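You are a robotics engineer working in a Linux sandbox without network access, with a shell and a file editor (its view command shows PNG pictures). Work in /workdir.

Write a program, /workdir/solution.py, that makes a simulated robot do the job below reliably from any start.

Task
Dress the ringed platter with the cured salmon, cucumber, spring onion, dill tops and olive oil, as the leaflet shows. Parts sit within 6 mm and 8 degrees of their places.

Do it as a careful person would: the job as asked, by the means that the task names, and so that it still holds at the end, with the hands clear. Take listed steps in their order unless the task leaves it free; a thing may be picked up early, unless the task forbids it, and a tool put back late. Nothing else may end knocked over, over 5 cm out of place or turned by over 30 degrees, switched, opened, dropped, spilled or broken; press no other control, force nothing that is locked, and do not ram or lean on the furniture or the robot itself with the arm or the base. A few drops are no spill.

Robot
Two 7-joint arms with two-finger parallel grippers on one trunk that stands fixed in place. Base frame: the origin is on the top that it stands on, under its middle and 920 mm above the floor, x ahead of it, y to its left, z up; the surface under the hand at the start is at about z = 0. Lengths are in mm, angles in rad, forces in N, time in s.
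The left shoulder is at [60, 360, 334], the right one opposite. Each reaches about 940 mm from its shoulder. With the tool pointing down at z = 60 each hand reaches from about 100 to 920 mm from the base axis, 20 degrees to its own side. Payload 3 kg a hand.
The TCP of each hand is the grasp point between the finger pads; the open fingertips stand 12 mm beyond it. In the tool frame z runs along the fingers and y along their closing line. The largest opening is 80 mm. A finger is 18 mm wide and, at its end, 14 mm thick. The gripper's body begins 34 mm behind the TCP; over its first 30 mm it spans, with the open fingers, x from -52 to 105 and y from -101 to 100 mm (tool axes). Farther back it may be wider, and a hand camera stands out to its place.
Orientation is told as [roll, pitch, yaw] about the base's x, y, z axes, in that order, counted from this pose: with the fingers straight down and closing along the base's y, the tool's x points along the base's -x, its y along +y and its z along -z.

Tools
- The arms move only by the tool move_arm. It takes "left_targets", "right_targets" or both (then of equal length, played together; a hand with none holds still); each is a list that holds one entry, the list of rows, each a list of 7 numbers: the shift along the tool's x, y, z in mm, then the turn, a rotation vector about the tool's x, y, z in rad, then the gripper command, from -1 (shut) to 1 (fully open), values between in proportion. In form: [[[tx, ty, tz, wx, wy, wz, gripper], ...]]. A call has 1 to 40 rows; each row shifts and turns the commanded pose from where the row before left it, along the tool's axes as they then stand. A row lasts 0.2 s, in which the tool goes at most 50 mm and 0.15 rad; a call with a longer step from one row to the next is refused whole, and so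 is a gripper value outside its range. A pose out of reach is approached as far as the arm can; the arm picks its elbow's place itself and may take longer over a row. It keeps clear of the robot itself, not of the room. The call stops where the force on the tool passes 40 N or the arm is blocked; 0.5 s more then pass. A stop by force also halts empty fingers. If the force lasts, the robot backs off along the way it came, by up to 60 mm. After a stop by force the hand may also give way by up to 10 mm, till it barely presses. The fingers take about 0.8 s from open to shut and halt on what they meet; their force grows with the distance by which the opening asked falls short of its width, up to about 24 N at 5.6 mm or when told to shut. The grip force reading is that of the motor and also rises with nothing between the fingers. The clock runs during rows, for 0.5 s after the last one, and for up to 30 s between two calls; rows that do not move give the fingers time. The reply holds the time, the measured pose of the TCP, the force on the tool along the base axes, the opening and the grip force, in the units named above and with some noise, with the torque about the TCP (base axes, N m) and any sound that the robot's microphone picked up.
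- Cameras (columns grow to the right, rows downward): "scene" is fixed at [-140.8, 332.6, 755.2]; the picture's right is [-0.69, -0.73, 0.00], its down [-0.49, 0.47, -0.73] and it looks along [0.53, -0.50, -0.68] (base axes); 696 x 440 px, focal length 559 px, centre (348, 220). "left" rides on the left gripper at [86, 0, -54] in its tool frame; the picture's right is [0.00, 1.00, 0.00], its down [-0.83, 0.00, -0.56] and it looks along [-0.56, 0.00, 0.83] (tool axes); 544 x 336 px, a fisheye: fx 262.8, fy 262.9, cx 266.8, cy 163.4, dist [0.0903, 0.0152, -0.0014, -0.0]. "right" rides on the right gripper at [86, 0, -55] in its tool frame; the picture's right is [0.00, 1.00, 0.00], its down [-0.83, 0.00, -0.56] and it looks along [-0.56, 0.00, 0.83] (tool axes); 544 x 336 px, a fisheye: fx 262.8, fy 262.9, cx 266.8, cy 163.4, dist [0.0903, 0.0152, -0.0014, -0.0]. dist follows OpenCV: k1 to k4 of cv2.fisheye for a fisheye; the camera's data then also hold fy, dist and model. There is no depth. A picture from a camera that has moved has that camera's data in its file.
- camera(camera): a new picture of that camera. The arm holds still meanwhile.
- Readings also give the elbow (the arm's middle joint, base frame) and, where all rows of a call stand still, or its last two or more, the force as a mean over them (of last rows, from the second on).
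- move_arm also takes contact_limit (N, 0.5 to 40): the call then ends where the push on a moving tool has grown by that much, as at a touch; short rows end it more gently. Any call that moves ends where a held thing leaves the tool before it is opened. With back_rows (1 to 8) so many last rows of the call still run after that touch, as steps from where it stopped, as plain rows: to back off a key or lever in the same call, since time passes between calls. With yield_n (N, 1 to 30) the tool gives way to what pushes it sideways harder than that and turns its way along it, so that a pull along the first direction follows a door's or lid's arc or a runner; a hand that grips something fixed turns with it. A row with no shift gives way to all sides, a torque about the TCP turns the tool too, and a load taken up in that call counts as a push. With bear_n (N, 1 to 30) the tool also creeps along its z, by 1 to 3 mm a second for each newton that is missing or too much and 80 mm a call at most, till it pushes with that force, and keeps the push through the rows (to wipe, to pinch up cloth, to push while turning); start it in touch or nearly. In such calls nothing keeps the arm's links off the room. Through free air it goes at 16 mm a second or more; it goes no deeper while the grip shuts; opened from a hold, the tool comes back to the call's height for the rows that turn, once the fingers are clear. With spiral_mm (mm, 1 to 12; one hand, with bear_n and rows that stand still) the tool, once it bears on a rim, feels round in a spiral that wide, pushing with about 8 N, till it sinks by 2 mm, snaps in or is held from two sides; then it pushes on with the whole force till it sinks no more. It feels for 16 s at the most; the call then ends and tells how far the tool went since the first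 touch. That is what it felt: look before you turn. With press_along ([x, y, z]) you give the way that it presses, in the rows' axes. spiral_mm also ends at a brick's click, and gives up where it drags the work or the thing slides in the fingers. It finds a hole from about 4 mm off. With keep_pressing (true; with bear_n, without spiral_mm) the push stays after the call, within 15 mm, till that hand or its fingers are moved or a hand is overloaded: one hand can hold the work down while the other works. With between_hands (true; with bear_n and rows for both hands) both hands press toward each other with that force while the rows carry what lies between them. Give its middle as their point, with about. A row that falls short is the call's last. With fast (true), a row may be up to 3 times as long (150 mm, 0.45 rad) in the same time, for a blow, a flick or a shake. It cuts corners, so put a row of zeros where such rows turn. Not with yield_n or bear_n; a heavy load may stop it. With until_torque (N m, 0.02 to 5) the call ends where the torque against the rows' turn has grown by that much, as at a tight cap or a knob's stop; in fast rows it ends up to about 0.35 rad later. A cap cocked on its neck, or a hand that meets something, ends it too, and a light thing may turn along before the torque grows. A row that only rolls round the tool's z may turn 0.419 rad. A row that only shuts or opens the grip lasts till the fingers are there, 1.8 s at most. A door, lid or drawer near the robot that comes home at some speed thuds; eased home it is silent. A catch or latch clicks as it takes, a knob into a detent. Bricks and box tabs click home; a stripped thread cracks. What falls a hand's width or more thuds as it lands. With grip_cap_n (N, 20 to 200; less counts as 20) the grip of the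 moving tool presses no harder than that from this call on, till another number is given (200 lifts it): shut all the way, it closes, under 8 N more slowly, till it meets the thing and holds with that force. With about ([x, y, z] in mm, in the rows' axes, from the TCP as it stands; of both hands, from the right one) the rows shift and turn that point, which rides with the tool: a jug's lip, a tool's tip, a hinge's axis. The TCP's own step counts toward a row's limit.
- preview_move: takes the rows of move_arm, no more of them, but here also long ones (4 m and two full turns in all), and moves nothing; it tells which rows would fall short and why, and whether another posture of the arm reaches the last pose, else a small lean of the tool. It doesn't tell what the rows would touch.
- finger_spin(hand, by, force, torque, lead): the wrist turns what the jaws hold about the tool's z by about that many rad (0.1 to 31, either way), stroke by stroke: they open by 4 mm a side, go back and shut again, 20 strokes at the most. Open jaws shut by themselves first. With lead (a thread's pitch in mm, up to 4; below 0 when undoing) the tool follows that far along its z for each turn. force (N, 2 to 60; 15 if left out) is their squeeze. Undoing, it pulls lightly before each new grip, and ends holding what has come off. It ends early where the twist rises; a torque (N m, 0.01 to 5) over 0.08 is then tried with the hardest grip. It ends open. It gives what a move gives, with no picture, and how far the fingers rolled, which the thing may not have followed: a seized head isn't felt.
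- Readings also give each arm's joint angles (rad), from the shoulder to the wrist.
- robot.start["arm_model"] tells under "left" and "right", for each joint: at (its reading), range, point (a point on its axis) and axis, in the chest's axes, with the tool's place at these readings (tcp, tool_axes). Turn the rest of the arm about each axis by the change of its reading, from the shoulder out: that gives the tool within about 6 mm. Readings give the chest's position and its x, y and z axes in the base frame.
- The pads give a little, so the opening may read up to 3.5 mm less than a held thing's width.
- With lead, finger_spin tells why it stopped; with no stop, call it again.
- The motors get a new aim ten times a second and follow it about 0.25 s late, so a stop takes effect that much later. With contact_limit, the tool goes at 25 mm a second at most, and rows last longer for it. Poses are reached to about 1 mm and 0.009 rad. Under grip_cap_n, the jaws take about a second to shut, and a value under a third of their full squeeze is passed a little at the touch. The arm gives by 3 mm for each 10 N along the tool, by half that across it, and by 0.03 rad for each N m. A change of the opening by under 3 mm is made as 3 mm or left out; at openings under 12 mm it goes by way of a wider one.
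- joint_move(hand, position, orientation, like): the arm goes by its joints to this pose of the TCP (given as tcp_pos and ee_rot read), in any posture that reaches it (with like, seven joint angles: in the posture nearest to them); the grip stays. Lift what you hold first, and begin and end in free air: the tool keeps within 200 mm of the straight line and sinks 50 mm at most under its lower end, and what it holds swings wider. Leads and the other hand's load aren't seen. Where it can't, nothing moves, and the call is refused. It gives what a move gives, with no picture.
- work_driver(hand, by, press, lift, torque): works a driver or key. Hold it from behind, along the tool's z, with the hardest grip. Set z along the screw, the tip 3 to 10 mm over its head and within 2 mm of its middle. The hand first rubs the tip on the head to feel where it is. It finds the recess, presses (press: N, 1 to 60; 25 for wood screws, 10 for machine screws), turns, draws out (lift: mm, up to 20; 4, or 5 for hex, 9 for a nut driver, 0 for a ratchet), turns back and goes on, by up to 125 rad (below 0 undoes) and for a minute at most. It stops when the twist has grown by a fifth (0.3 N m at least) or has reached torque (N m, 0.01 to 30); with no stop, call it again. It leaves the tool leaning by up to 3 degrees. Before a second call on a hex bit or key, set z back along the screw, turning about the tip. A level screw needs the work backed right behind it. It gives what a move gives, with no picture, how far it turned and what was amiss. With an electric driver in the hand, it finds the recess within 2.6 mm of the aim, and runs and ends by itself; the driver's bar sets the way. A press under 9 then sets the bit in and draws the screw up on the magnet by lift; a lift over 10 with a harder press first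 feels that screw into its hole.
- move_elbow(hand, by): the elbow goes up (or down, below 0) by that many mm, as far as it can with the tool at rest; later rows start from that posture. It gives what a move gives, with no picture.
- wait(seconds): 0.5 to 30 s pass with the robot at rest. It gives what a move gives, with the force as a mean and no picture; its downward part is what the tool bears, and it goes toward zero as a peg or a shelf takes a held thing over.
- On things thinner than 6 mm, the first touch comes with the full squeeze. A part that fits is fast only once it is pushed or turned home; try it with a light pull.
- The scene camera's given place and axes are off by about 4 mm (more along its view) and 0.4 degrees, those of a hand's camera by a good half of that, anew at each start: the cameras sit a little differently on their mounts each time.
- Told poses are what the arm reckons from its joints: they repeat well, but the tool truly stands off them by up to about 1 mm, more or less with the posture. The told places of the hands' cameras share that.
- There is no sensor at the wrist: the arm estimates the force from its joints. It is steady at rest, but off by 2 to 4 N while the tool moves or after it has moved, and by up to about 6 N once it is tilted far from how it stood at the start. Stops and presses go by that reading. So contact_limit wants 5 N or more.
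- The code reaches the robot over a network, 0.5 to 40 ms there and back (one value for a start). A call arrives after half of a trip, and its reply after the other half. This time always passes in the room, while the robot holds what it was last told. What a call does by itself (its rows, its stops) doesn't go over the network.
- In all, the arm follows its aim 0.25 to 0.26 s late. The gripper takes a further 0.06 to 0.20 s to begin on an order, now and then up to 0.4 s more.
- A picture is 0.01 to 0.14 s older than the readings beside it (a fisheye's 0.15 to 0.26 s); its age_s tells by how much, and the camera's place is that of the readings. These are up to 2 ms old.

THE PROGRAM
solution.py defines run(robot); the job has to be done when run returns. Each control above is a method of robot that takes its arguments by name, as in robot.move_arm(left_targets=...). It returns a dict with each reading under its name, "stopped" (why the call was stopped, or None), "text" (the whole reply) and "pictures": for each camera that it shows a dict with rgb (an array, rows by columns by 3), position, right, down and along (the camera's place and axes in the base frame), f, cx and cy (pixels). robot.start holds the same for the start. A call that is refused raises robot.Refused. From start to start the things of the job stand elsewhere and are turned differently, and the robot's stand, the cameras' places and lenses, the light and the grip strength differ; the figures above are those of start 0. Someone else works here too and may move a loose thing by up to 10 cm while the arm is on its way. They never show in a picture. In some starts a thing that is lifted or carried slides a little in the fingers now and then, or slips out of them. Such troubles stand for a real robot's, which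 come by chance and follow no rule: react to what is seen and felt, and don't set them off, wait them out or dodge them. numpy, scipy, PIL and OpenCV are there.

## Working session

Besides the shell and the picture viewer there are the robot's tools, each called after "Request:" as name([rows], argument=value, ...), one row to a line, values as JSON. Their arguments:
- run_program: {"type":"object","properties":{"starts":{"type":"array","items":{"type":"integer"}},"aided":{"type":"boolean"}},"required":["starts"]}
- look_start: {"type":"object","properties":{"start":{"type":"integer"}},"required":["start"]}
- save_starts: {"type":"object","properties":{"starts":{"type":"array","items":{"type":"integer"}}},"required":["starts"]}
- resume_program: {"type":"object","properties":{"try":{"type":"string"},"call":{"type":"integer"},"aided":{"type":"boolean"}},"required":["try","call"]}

Start 0 reads:
time: 0.0
left_tcp_pos: [557.8, 46.3, 332.7]
left_ee_rot: [0.0, 0.0, 0.0]
left_ft_force: [0.0, 0.0, 0.0]
left_moment: [0.0, 0.0, 0.0]
left_finger_gap: 80.0
left_grip_force: 0.1
left_joint angles: [0.443, 0.122, 0.124, 1.915, -0.017, 1.107, 0.572]
left_elbow: [164.0, 300.1, 637.9]
right_tcp_pos: [427.8, -361.3, 335.6]
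right_ee_rot: [0.0, 0.0, 0.0]
right_ft_force: [0.0, 0.0, 0.0]
right_moment: [0.0, 0.0, 0.0]
right_finger_gap: 80.0
right_grip_force: 0.0
right_joint angles: [0.005, -0.565, -0.009, 2.611, -0.005, 1.094, 0.002]
right_elbow: [-40.0, -361.0, 645.1]
chest position: [0.0, -0.0, 334.0]
chest axes: [[1.0, 0.0, 0.0], [0.0, 1.0, 0.0], [0.0, 0.0, 1.0]]
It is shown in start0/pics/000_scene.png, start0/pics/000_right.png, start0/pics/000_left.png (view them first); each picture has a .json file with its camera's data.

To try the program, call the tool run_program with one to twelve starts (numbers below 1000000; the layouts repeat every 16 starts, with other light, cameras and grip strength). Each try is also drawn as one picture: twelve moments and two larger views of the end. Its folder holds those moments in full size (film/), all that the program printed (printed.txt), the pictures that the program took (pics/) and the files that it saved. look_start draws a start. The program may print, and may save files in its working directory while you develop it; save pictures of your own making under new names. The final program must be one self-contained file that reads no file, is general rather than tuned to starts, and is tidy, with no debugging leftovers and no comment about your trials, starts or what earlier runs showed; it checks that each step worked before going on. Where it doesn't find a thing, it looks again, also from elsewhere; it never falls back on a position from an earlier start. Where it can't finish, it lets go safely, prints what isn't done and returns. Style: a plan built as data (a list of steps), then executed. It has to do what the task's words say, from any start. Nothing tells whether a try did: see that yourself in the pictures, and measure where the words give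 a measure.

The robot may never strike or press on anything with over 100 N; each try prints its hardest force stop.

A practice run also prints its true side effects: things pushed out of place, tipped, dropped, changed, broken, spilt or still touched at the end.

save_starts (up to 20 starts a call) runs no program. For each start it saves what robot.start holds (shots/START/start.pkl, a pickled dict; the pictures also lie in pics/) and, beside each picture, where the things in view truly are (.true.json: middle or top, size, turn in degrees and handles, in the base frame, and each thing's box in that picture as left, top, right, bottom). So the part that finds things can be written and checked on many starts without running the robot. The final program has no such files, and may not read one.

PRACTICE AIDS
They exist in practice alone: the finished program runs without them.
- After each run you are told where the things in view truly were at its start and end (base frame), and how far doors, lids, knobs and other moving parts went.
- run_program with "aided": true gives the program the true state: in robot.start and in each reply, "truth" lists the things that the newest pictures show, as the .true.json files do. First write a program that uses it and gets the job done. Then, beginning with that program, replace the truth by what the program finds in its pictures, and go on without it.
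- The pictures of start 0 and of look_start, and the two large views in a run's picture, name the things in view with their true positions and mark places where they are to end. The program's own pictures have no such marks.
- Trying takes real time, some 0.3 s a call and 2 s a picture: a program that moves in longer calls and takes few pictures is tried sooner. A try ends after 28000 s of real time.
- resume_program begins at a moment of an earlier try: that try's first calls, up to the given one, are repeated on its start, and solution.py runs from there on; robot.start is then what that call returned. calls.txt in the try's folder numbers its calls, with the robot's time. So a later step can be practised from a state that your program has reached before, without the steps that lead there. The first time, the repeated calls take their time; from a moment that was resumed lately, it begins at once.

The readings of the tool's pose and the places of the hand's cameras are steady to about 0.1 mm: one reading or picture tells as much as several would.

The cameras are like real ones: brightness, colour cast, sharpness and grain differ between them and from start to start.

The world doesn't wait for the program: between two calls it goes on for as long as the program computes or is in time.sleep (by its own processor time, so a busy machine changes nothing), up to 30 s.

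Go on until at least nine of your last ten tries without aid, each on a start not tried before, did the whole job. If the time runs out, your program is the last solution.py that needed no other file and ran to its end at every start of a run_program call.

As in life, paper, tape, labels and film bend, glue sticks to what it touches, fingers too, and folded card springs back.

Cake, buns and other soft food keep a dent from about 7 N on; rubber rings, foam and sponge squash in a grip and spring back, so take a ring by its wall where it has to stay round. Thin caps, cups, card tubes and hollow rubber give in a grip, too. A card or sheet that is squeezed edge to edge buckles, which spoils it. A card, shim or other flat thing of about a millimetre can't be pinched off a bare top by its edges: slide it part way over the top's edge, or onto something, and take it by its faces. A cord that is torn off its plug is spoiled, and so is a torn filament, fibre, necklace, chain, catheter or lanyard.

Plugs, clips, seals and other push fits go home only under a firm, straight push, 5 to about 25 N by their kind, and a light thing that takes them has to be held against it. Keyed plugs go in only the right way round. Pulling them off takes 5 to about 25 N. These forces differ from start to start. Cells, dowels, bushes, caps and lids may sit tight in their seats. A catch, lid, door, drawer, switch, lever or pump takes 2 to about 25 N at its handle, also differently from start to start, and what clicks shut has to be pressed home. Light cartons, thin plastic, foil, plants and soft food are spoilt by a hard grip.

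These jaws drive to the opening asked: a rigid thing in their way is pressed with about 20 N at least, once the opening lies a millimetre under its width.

```bash
cd /workdir; ls -laR . | head -50; cat start0/pics/*.json; nproc; free -g
```

```text
.:
total 16
drwxr-xr-x  4 agent agent 4096 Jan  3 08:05 .
drwxr-xr-x 22 root  root  4096 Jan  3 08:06 ..
drwxr-xr-x  2 agent agent 4096 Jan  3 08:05 pics
drwxr-xr-x  3 agent agent 4096 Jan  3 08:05 start0

./pics:
total 8
drwxr-xr-x 2 agent agent 4096 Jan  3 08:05 .
drwxr-xr-x 4 agent agent 4096 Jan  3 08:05 ..

./start0:
total 12
drwxr-xr-x 3 agent agent 4096 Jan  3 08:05 .
drwxr-xr-x 4 agent agent 4096 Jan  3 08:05 ..
drwxr-xr-x 2 agent agent 4096 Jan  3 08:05 pics

./start0/pics:
total 1004
drwxr-xr-x 2 agent agent   4096 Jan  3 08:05 .
drwxr-xr-x 3 agent agent   4096 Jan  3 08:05 ..
-rw-r--r-- 1 agent agent    267 Jan  1  1970 000_left.json
-rw-r--r-- 1 agent agent 247004 Jan  1  1970 000_left.png
-rw-r--r-- 1 agent agent    268 Jan  1  1970 000_right.json
-rw-r--r-- 1 agent agent 271398 Jan  1  1970 000_right.png
-rw-r--r-- 1 agent agent    196 Jan  1  1970 000_scene.json
-rw-r--r-- 1 agent agent 482395 Jan  1  1970 000_scene.png
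{"position": [472.7, 45.3, 387.8], "right": [0.0007, 1.0, -0.0001], "down": [0.8273, -0.0006, 0.5618], "along": [0.5618, -0.0004, -0.8273], "f": 262.8, "cx": 266.8, "cy": 163.4, "fy": 262.9, "dist": [0.0903, 0.0152, -0.0014, -0.0], "model": "fisheye", "age_s": 0.235}{"position": [341.5, -361.2, 390.9], "right": [-0.0001, 1.0, 0.0004], "down": [0.8275, -0.0002, 0.5614], "along": [0.5614, 0.0004, -0.8275], "f": 262.8, "cx": 266.8, "cy": 163.4, "fy": 262.9, "dist": [0.0903, 0.0152, -0.0014, -0.0], "model": "fisheye", "age_s": 0.207}{"position": [-140.8, 332.6, 755.2], "right": [-0.6865, -0.7271, 0.0], "down": [-0.4938, 0.4662, -0.7341], "along": [0.5338, -0.504, -0.6791], "f": 558.6, "cx": 348.0, "cy": 220.0, "age_s": 0.109}2
               total        used        free      shared  buff/cache   available
Mem:               3           0           3           0           0           3
Swap:              0           0           0
```

View /workdir/start0/pics/000_scene.png

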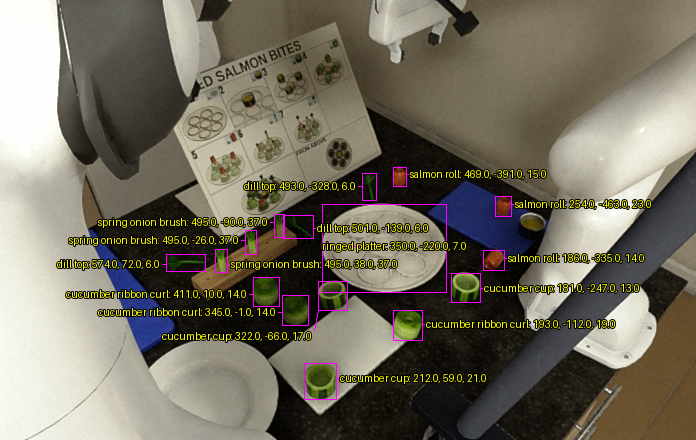

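View /workdir/start0/pics/000_left.png

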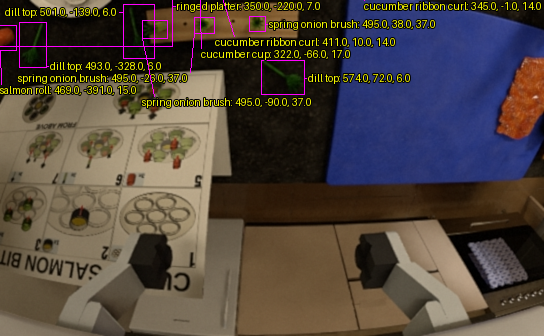

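View /workdir/start0/pics/000_right.png

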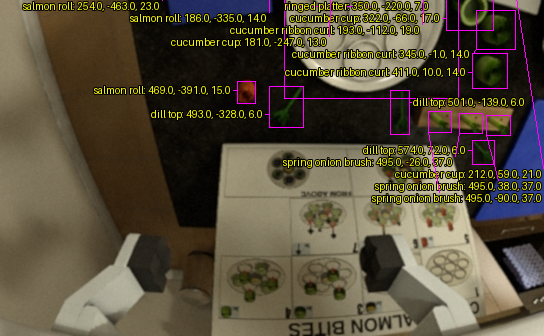

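Request:
save_starts(starts=[0,1,2,3,4,5,6,7,8,9,10,11,12,13,14,15])

```text
shots/0: start.pkl, pics/000_scene.true.json, pics/000_right.true.json, pics/000_left.true.json
shots/1: start.pkl, pics/000_scene.true.json, pics/000_right.true.json, pics/000_left.true.json
shots/2: start.pkl, pics/000_scene.true.json, pics/000_right.true.json, pics/000_left.true.json
shots/3: start.pkl, pics/000_scene.true.json, pics/000_right.true.json, pics/000_left.true.json
shots/4: start.pkl, pics/000_scene.true.json, pics/000_right.true.json, pics/000_left.true.json
shots/5: start.pkl, pics/000_scene.true.json, pics/000_right.true.json, pics/000_left.true.json
shots/6: start.pkl, pics/000_scene.true.json, pics/000_right.true.json, pics/000_left.true.json
shots/7: start.pkl, pics/000_scene.true.json, pics/000_right.true.json, pics/000_left.true.json
shots/8: start.pkl, pics/000_scene.true.json, pics/000_right.true.json, pics/000_left.true.json
shots/9: start.pkl, pics/000_scene.true.json, pics/000_right.true.json, pics/000_left.true.json
shots/10: start.pkl, pics/000_scene.true.json, pics/000_right.true.json, pics/000_left.true.json
shots/11: start.pkl, pics/000_scene.true.json, pics/000_right.true.json, pics/000_left.true.json
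shots/12: start.pkl, pics/000_scene.true.json, pics/000_right.true.json, pics/000_left.true.json
shots/13: start.pkl, pics/000_scene.true.json, pics/000_right.true.json, pics/000_left.true.json
shots/14: start.pkl, pics/000_scene.true.json, pics/000_right.true.json, pics/000_left.true.json
shots/15: start.pkl, pics/000_scene.true.json, pics/000_right.true.json, pics/000_left.true.json
```

Request:
look_start(start=1)

```text
time: 0.0
left_tcp_pos: [533.8, 208.8, 321.6]
left_ee_rot: [0.0, 0.0, 0.0]
left_ft_force: [0.0, 0.0, 0.0]
left_moment: [0.0, 0.0, 0.0]
left_finger_gap: 79.9
left_grip_force: 0.1
left_joint angles: [0.215, -0.138, 0.091, 2.257, 0.016, 1.021, 0.298]
left_elbow: [95.9, 344.9, 658.0]
right_tcp_pos: [461.5, -243.6, 293.5]
right_ee_rot: [0.002, 0.0, 0.0]
right_ft_force: [0.0, 0.0, 0.0]
right_moment: [0.0, 0.0, 0.0]
right_finger_gap: 79.9
right_grip_force: 0.1
right_joint angles: [0.853, -0.405, -0.555, 2.538, -0.253, 0.969, 0.482]
right_elbow: [52.9, -434.1, 651.9]
chest position: [0.1, 0.1, 334.1]
chest axes: [[1.0, -0.0002, 0.0], [0.0002, 1.0, 0.0], [0.0, 0.0, 1.0]]
pictures: runs/002_start1/pics/000_scene.png, runs/002_start1/pics/000_right.png, runs/002_start1/pics/000_left.png
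```

```bash
cd /workdir; ls shots/0 shots/0/pics; cat shots/0/pics/000_scene.true.json; python3 -c "
import pickle
d=pickle.load(open('shots/0/start.pkl','rb'))
for k,v in d.items():
    if k!='pictures': print(k,v)
    else:
        for c,p in v.items(): print(c,{a:(b if a!='rgb' else b.shape) for a,b in p.items()})
"; python3 -V; python3 -c "import cv2,scipy,numpy;print(cv2.__version__,scipy.__version__,numpy.__version__)"; pip list 2>/dev/null
```

```text
shots/0:
pics
start.pkl

shots/0/pics:
000_left.json
000_left.png
000_left.true.json
000_right.json
000_right.png
000_right.true.json
000_scene.json
000_scene.png
000_scene.true.json
{"time_s": 0.0, "things": [{"name": "ringed platter", "centre": [350.0, -220.0, 7.0], "size": [230.0, 226.0, 14.0], "yaw": -90.0, "tilt": 0, "foot_top_z": [0.0, 14.0], "box": [322, 204, 446, 292]}, {"name": "cucumber cup", "centre": [212.0, 59.0, 21.0], "size": [46.0, 46.0, 26.0], "yaw": -90.0, "tilt": 0, "foot_top_z": [8.0, 34.0], "box": [304, 363, 336, 399]}, {"name": "salmon roll", "centre": [254.0, -463.0, 23.0], "size": [29.0, 28.0, 30.0], "yaw": -114.0, "tilt": 0, "foot_top_z": [8.0, 38.0], "box": [495, 196, 511, 216]}, {"name": "dill top", "centre": [574.0, 72.0, 6.0], "size": [30.0, 32.0, 72.0], "yaw": 127.0, "tilt": 78, "foot_top_z": [-22.0, 34.0], "box": [166, 254, 205, 271]}, {"name": "cucumber ribbon curl", "centre": [411.0, 10.0, 14.0], "size": [45.0, 43.0, 27.0], "yaw": 14.0, "tilt": 0, "foot_top_z": [0.0, 27.0], "box": [253, 277, 279, 306]}, {"name": "spring onion brush", "centre": [495.0, 38.0, 37.0], "size": [16.0, 15.0, 64.0], "yaw": -90.0, "tilt": 0, "foot_top_z": [5.0, 69.0], "box": [215, 249, 227, 272]}, {"name": "cucumber cup", "centre": [322.0, -66.0, 17.0], "size": [46.0, 46.0, 26.0], "yaw": -176.0, "tilt": 12,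 "foot_top_z": [-1.0, 35.0], "box": [318, 281, 347, 310]}, {"name": "salmon roll", "centre": [186.0, -335.0, 14.0], "size": [29.0, 28.0, 30.0], "yaw": 8.0, "tilt": 90, "foot_top_z": [-4.0, 32.0], "box": [483, 250, 504, 270]}, {"name": "dill top", "centre": [501.0, -139.0, 6.0], "size": [30.0, 32.0, 72.0], "yaw": 79.0, "tilt": 78, "foot_top_z": [-22.0, 34.0], "box": [283, 215, 313, 238]}, {"name": "cucumber ribbon curl", "centre": [193.0, -112.0, 19.0], "size": [45.0, 43.0, 27.0], "yaw": 158.0, "tilt": 15, "foot_top_z": [-2.0, 39.0], "box": [393, 310, 422, 340]}, {"name": "spring onion brush", "centre": [495.0, -26.0, 37.0], "size": [16.0, 15.0, 64.0], "yaw": -90.0, "tilt": 0, "foot_top_z": [5.0, 69.0], "box": [245, 230, 256, 254]}, {"name": "cucumber cup", "centre": [181.0, -247.0, 13.0], "size": [46.0, 46.0, 26.0], "yaw": 95.0, "tilt": 0, "foot_top_z": [0.0, 26.0], "box": [451, 273, 480, 302]}, {"name": "salmon roll", "centre": [469.0, -391.0, 15.0], "size": [29.0, 28.0, 30.0], "yaw": 18.0, "tilt": 0, "foot_top_z": [0.0, 30.0], "box": [393, 167, 406, 186]}, {"name": "dill top", "centre": [493.0, -328.0, 6.0], "size": [30.0, 32.0, 72.0], "yaw": 35.0, "tilt": 78, "foot_top_z": [-22.0, 34.0], "box": [362, 173, 376, 200]}, {"name": "cucumber ribbon curl", "centre": [345.0, -1.0, 14.0], "size": [45.0, 43.0, 27.0], "yaw": 5.0, "tilt": 0, "foot_top_z": [0.0, 27.0], "box": [282, 295, 308, 325]}, {"name": "spring onion brush", "centre": [495.0, -90.0, 37.0], "size": [16.0, 15.0, 64.0], "yaw": -90.0, "tilt": 0, "foot_top_z": [5.0, 69.0], "box": [274, 214, 284, 237]}]}stopped None
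text time: 0.0
left_tcp_pos: [557.8, 46.3, 332.7]
left_ee_rot: [0.0, 0.0, 0.0]
left_ft_force: [0.0, 0.0, 0.0]
left_moment: [0.0, 0.0, 0.0]
left_finger_gap: 80.0
left_grip_force: 0.1
left_joint angles: [0.443, 0.122, 0.124, 1.915, -0.017, 1.107, 0.572]
left_elbow: [164.0, 300.1, 637.9]
right_tcp_pos: [427.8, -361.3, 335.6]
right_ee_rot: [0.0, 0.0, 0.0]
right_ft_force: [0.0, 0.0, 0.0]
right_moment: [0.0, 0.0, 0.0]
right_finger_gap: 80.0
right_grip_force: 0.0
right_joint angles: [0.005, -0.565, -0.009, 2.611, -0.005, 1.094, 0.002]
right_elbow: [-40.0, -361.0, 645.1]
chest position: [0.0, -0.0, 334.0]
chest axes: [[1.0, 0.0, 0.0], [0.0, 1.0, 0.0], [0.0, 0.0, 1.0]]
time 0.0
left_tcp_pos [557.8, 46.3, 332.7]
left_ee_rot [0.0, 0.0, 0.0]
left_ft_force [0.0, 0.0, 0.0]
left_moment [0.0, 0.0, 0.0]
left_finger_gap 80.0
left_grip_force 0.1
left_joint angles [0.443, 0.122, 0.124, 1.915, -0.017, 1.107, 0.572]
left_elbow [164.0, 300.1, 637.9]
right_tcp_pos [427.8, -361.3, 335.6]
right_ee_rot [0.0, 0.0, 0.0]
right_ft_force [0.0, 0.0, 0.0]
right_moment [0.0, 0.0, 0.0]
right_finger_gap 80.0
right_grip_force 0.0
right_joint angles [0.005, -0.565, -0.009, 2.611, -0.005, 1.094, 0.002]
right_elbow [-40.0, -361.0, 645.1]
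chest position [0.0, -0.0, 334.0]
chest axes [[1.0, 0.0, 0.0], [0.0, 1.0, 0.0], [0.0, 0.0, 1.0]]
scene {'position': array([-140.8,  332.6,  755.2]), 'right': array([-0.6865, -0.7271,  0.    ]), 'down': array([-0.4938,  0.4662, -0.7341]), 'along': array([ 0.5338, -0.504 , -0.6791]), 'f': 558.6, 'cx': 348.0, 'cy': 220.0, 'age_s': 0.109, 'rgb': (440, 696, 3)}
right {'position': array([ 341.5, -361.2,  390.9]), 'right': array([-1.e-04,  1.e+00,  4.e-04]), 'down': array([ 8.275e-01, -2.000e-04,  5.614e-01]), 'along': array([ 5.614e-01,  4.000e-04, -8.275e-01]), 'f': 262.8, 'cx': 266.8, 'cy': 163.4, 'fy': 262.9, 'dist': array([ 0.0903,  0.0152, -0.0014, -0.    ]), 'model': 'fisheye', 'age_s': 0.207, 'rgb': (336, 544, 3)}
left {'position': array([472.7,  45.3, 387.8]), 'right': array([ 7.e-04,  1.e+00, -1.e-04]), 'down': array([ 8.273e-01, -6.000e-04,  5.618e-01]), 'along': array([ 5.618e-01, -4.000e-04, -8.273e-01]), 'f': 262.8, 'cx': 266.8, 'cy': 163.4, 'fy': 262.9, 'dist': array([ 0.0903,  0.0152, -0.0014, -0.    ]), 'model': 'fisheye', 'age_s': 0.235, 'rgb': (336, 544, 3)}
arm_model {'left': {'at': [0.44331, 0.1213, 0.12409, 1.9148, -0.01676, 1.10567, 0.57334], 'range': [[-2.86234, 2.86234], [-1.72788, 1.72788], [-2.86234, 2.86234], [0.10472, 3.03687], [-2.86234, 2.86234], [-0.57596, 3.12414], [-3.64774, 2.07694]], 'point': [[60.0, 360.0, 0.0], [60.0, 360.0, 0.0], [94.6, 343.6, 313.7], [163.6, 299.5, 303.8], [483.7, 94.2, 205.6], [483.7, 94.2, 205.6], [557.6, 46.3, 98.6]], 'axis': [[0.0, 0.0, -1.0], [0.429, 0.9033, 0.0], [-0.1094, 0.0519, -0.9926], [0.5367, 0.8437, -0.015], [-0.7508, 0.4855, 0.4479], [0.5431, 0.8397, 0.0], [-0.0006, 0.0004, 1.0]], 'slides': [False, False, False, False, False, False, False], 'tcp': [557.7, 46.3, -1.4], 'tool_axes': [[-1.0, 0.0007, -0.0006],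 [0.0007, 1.0, -0.0004], [0.0006, -0.0004, -1.0]]}, 'right': {'at': [0.00541, -0.56514, -0.0082, 2.61171, -0.00506, 1.09467, 0.00087], 'range': [[-2.86234, 2.86234], [-1.72788, 1.72788], [-2.86234, 2.86234], [0.10472, 3.03687], [-2.86234, 2.86234], [-0.57596, 3.12414], [-3.64774, 2.07694]], 'point': [[60.0, -360.0, 0.0], [60.0, -360.0, 0.0], [-109.2, -360.9, 266.9], [-39.6, -361.2, 311.1], [339.6, -361.4, 208.5], [339.6, -361.4, 208.5], [427.6, -361.3, 101.6]], 'axis': [[0.0, 0.0, 1.0], [-0.0054, 1.0, 0.0], [-0.5355, -0.0029, 0.8445], [0.0016, 1.0, 0.0044], [0.889, 0.0006, -0.458], [-0.0008, 1.0, -0.0002], [0.0004, -0.0002, -1.0]], 'slides': [False, False, False, False, False, False, False], 'tcp': [427.7, -361.3, 1.6], 'tool_axes': [[-1.0, 0.0001, -0.0004], [0.0001, 1.0, -0.0002], [0.0004, -0.0002, -1.0]]}}
Python 3.13.15
4.12.0 1.16.1 2.3.5
```

```bash
cd /workdir; mkdir -p v; python3 -c "
from PIL import Image
for g in range(4):
    W=Image.new('RGB',(696*2,440*2))
    for i in range(4):
        W.paste(Image.open(f'shots/{g*4+i}/pics/000_scene.png'),(696*(i%2),440*(i//2)))
    W.save(f'v/g{g}.png')
im=Image.open('shots/0/pics/000_scene.png').crop((160,10,400,240)).resize((1200,1150),Image.LANCZOS).save('v/leaf.png')
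"
```

```text
(no output)
```

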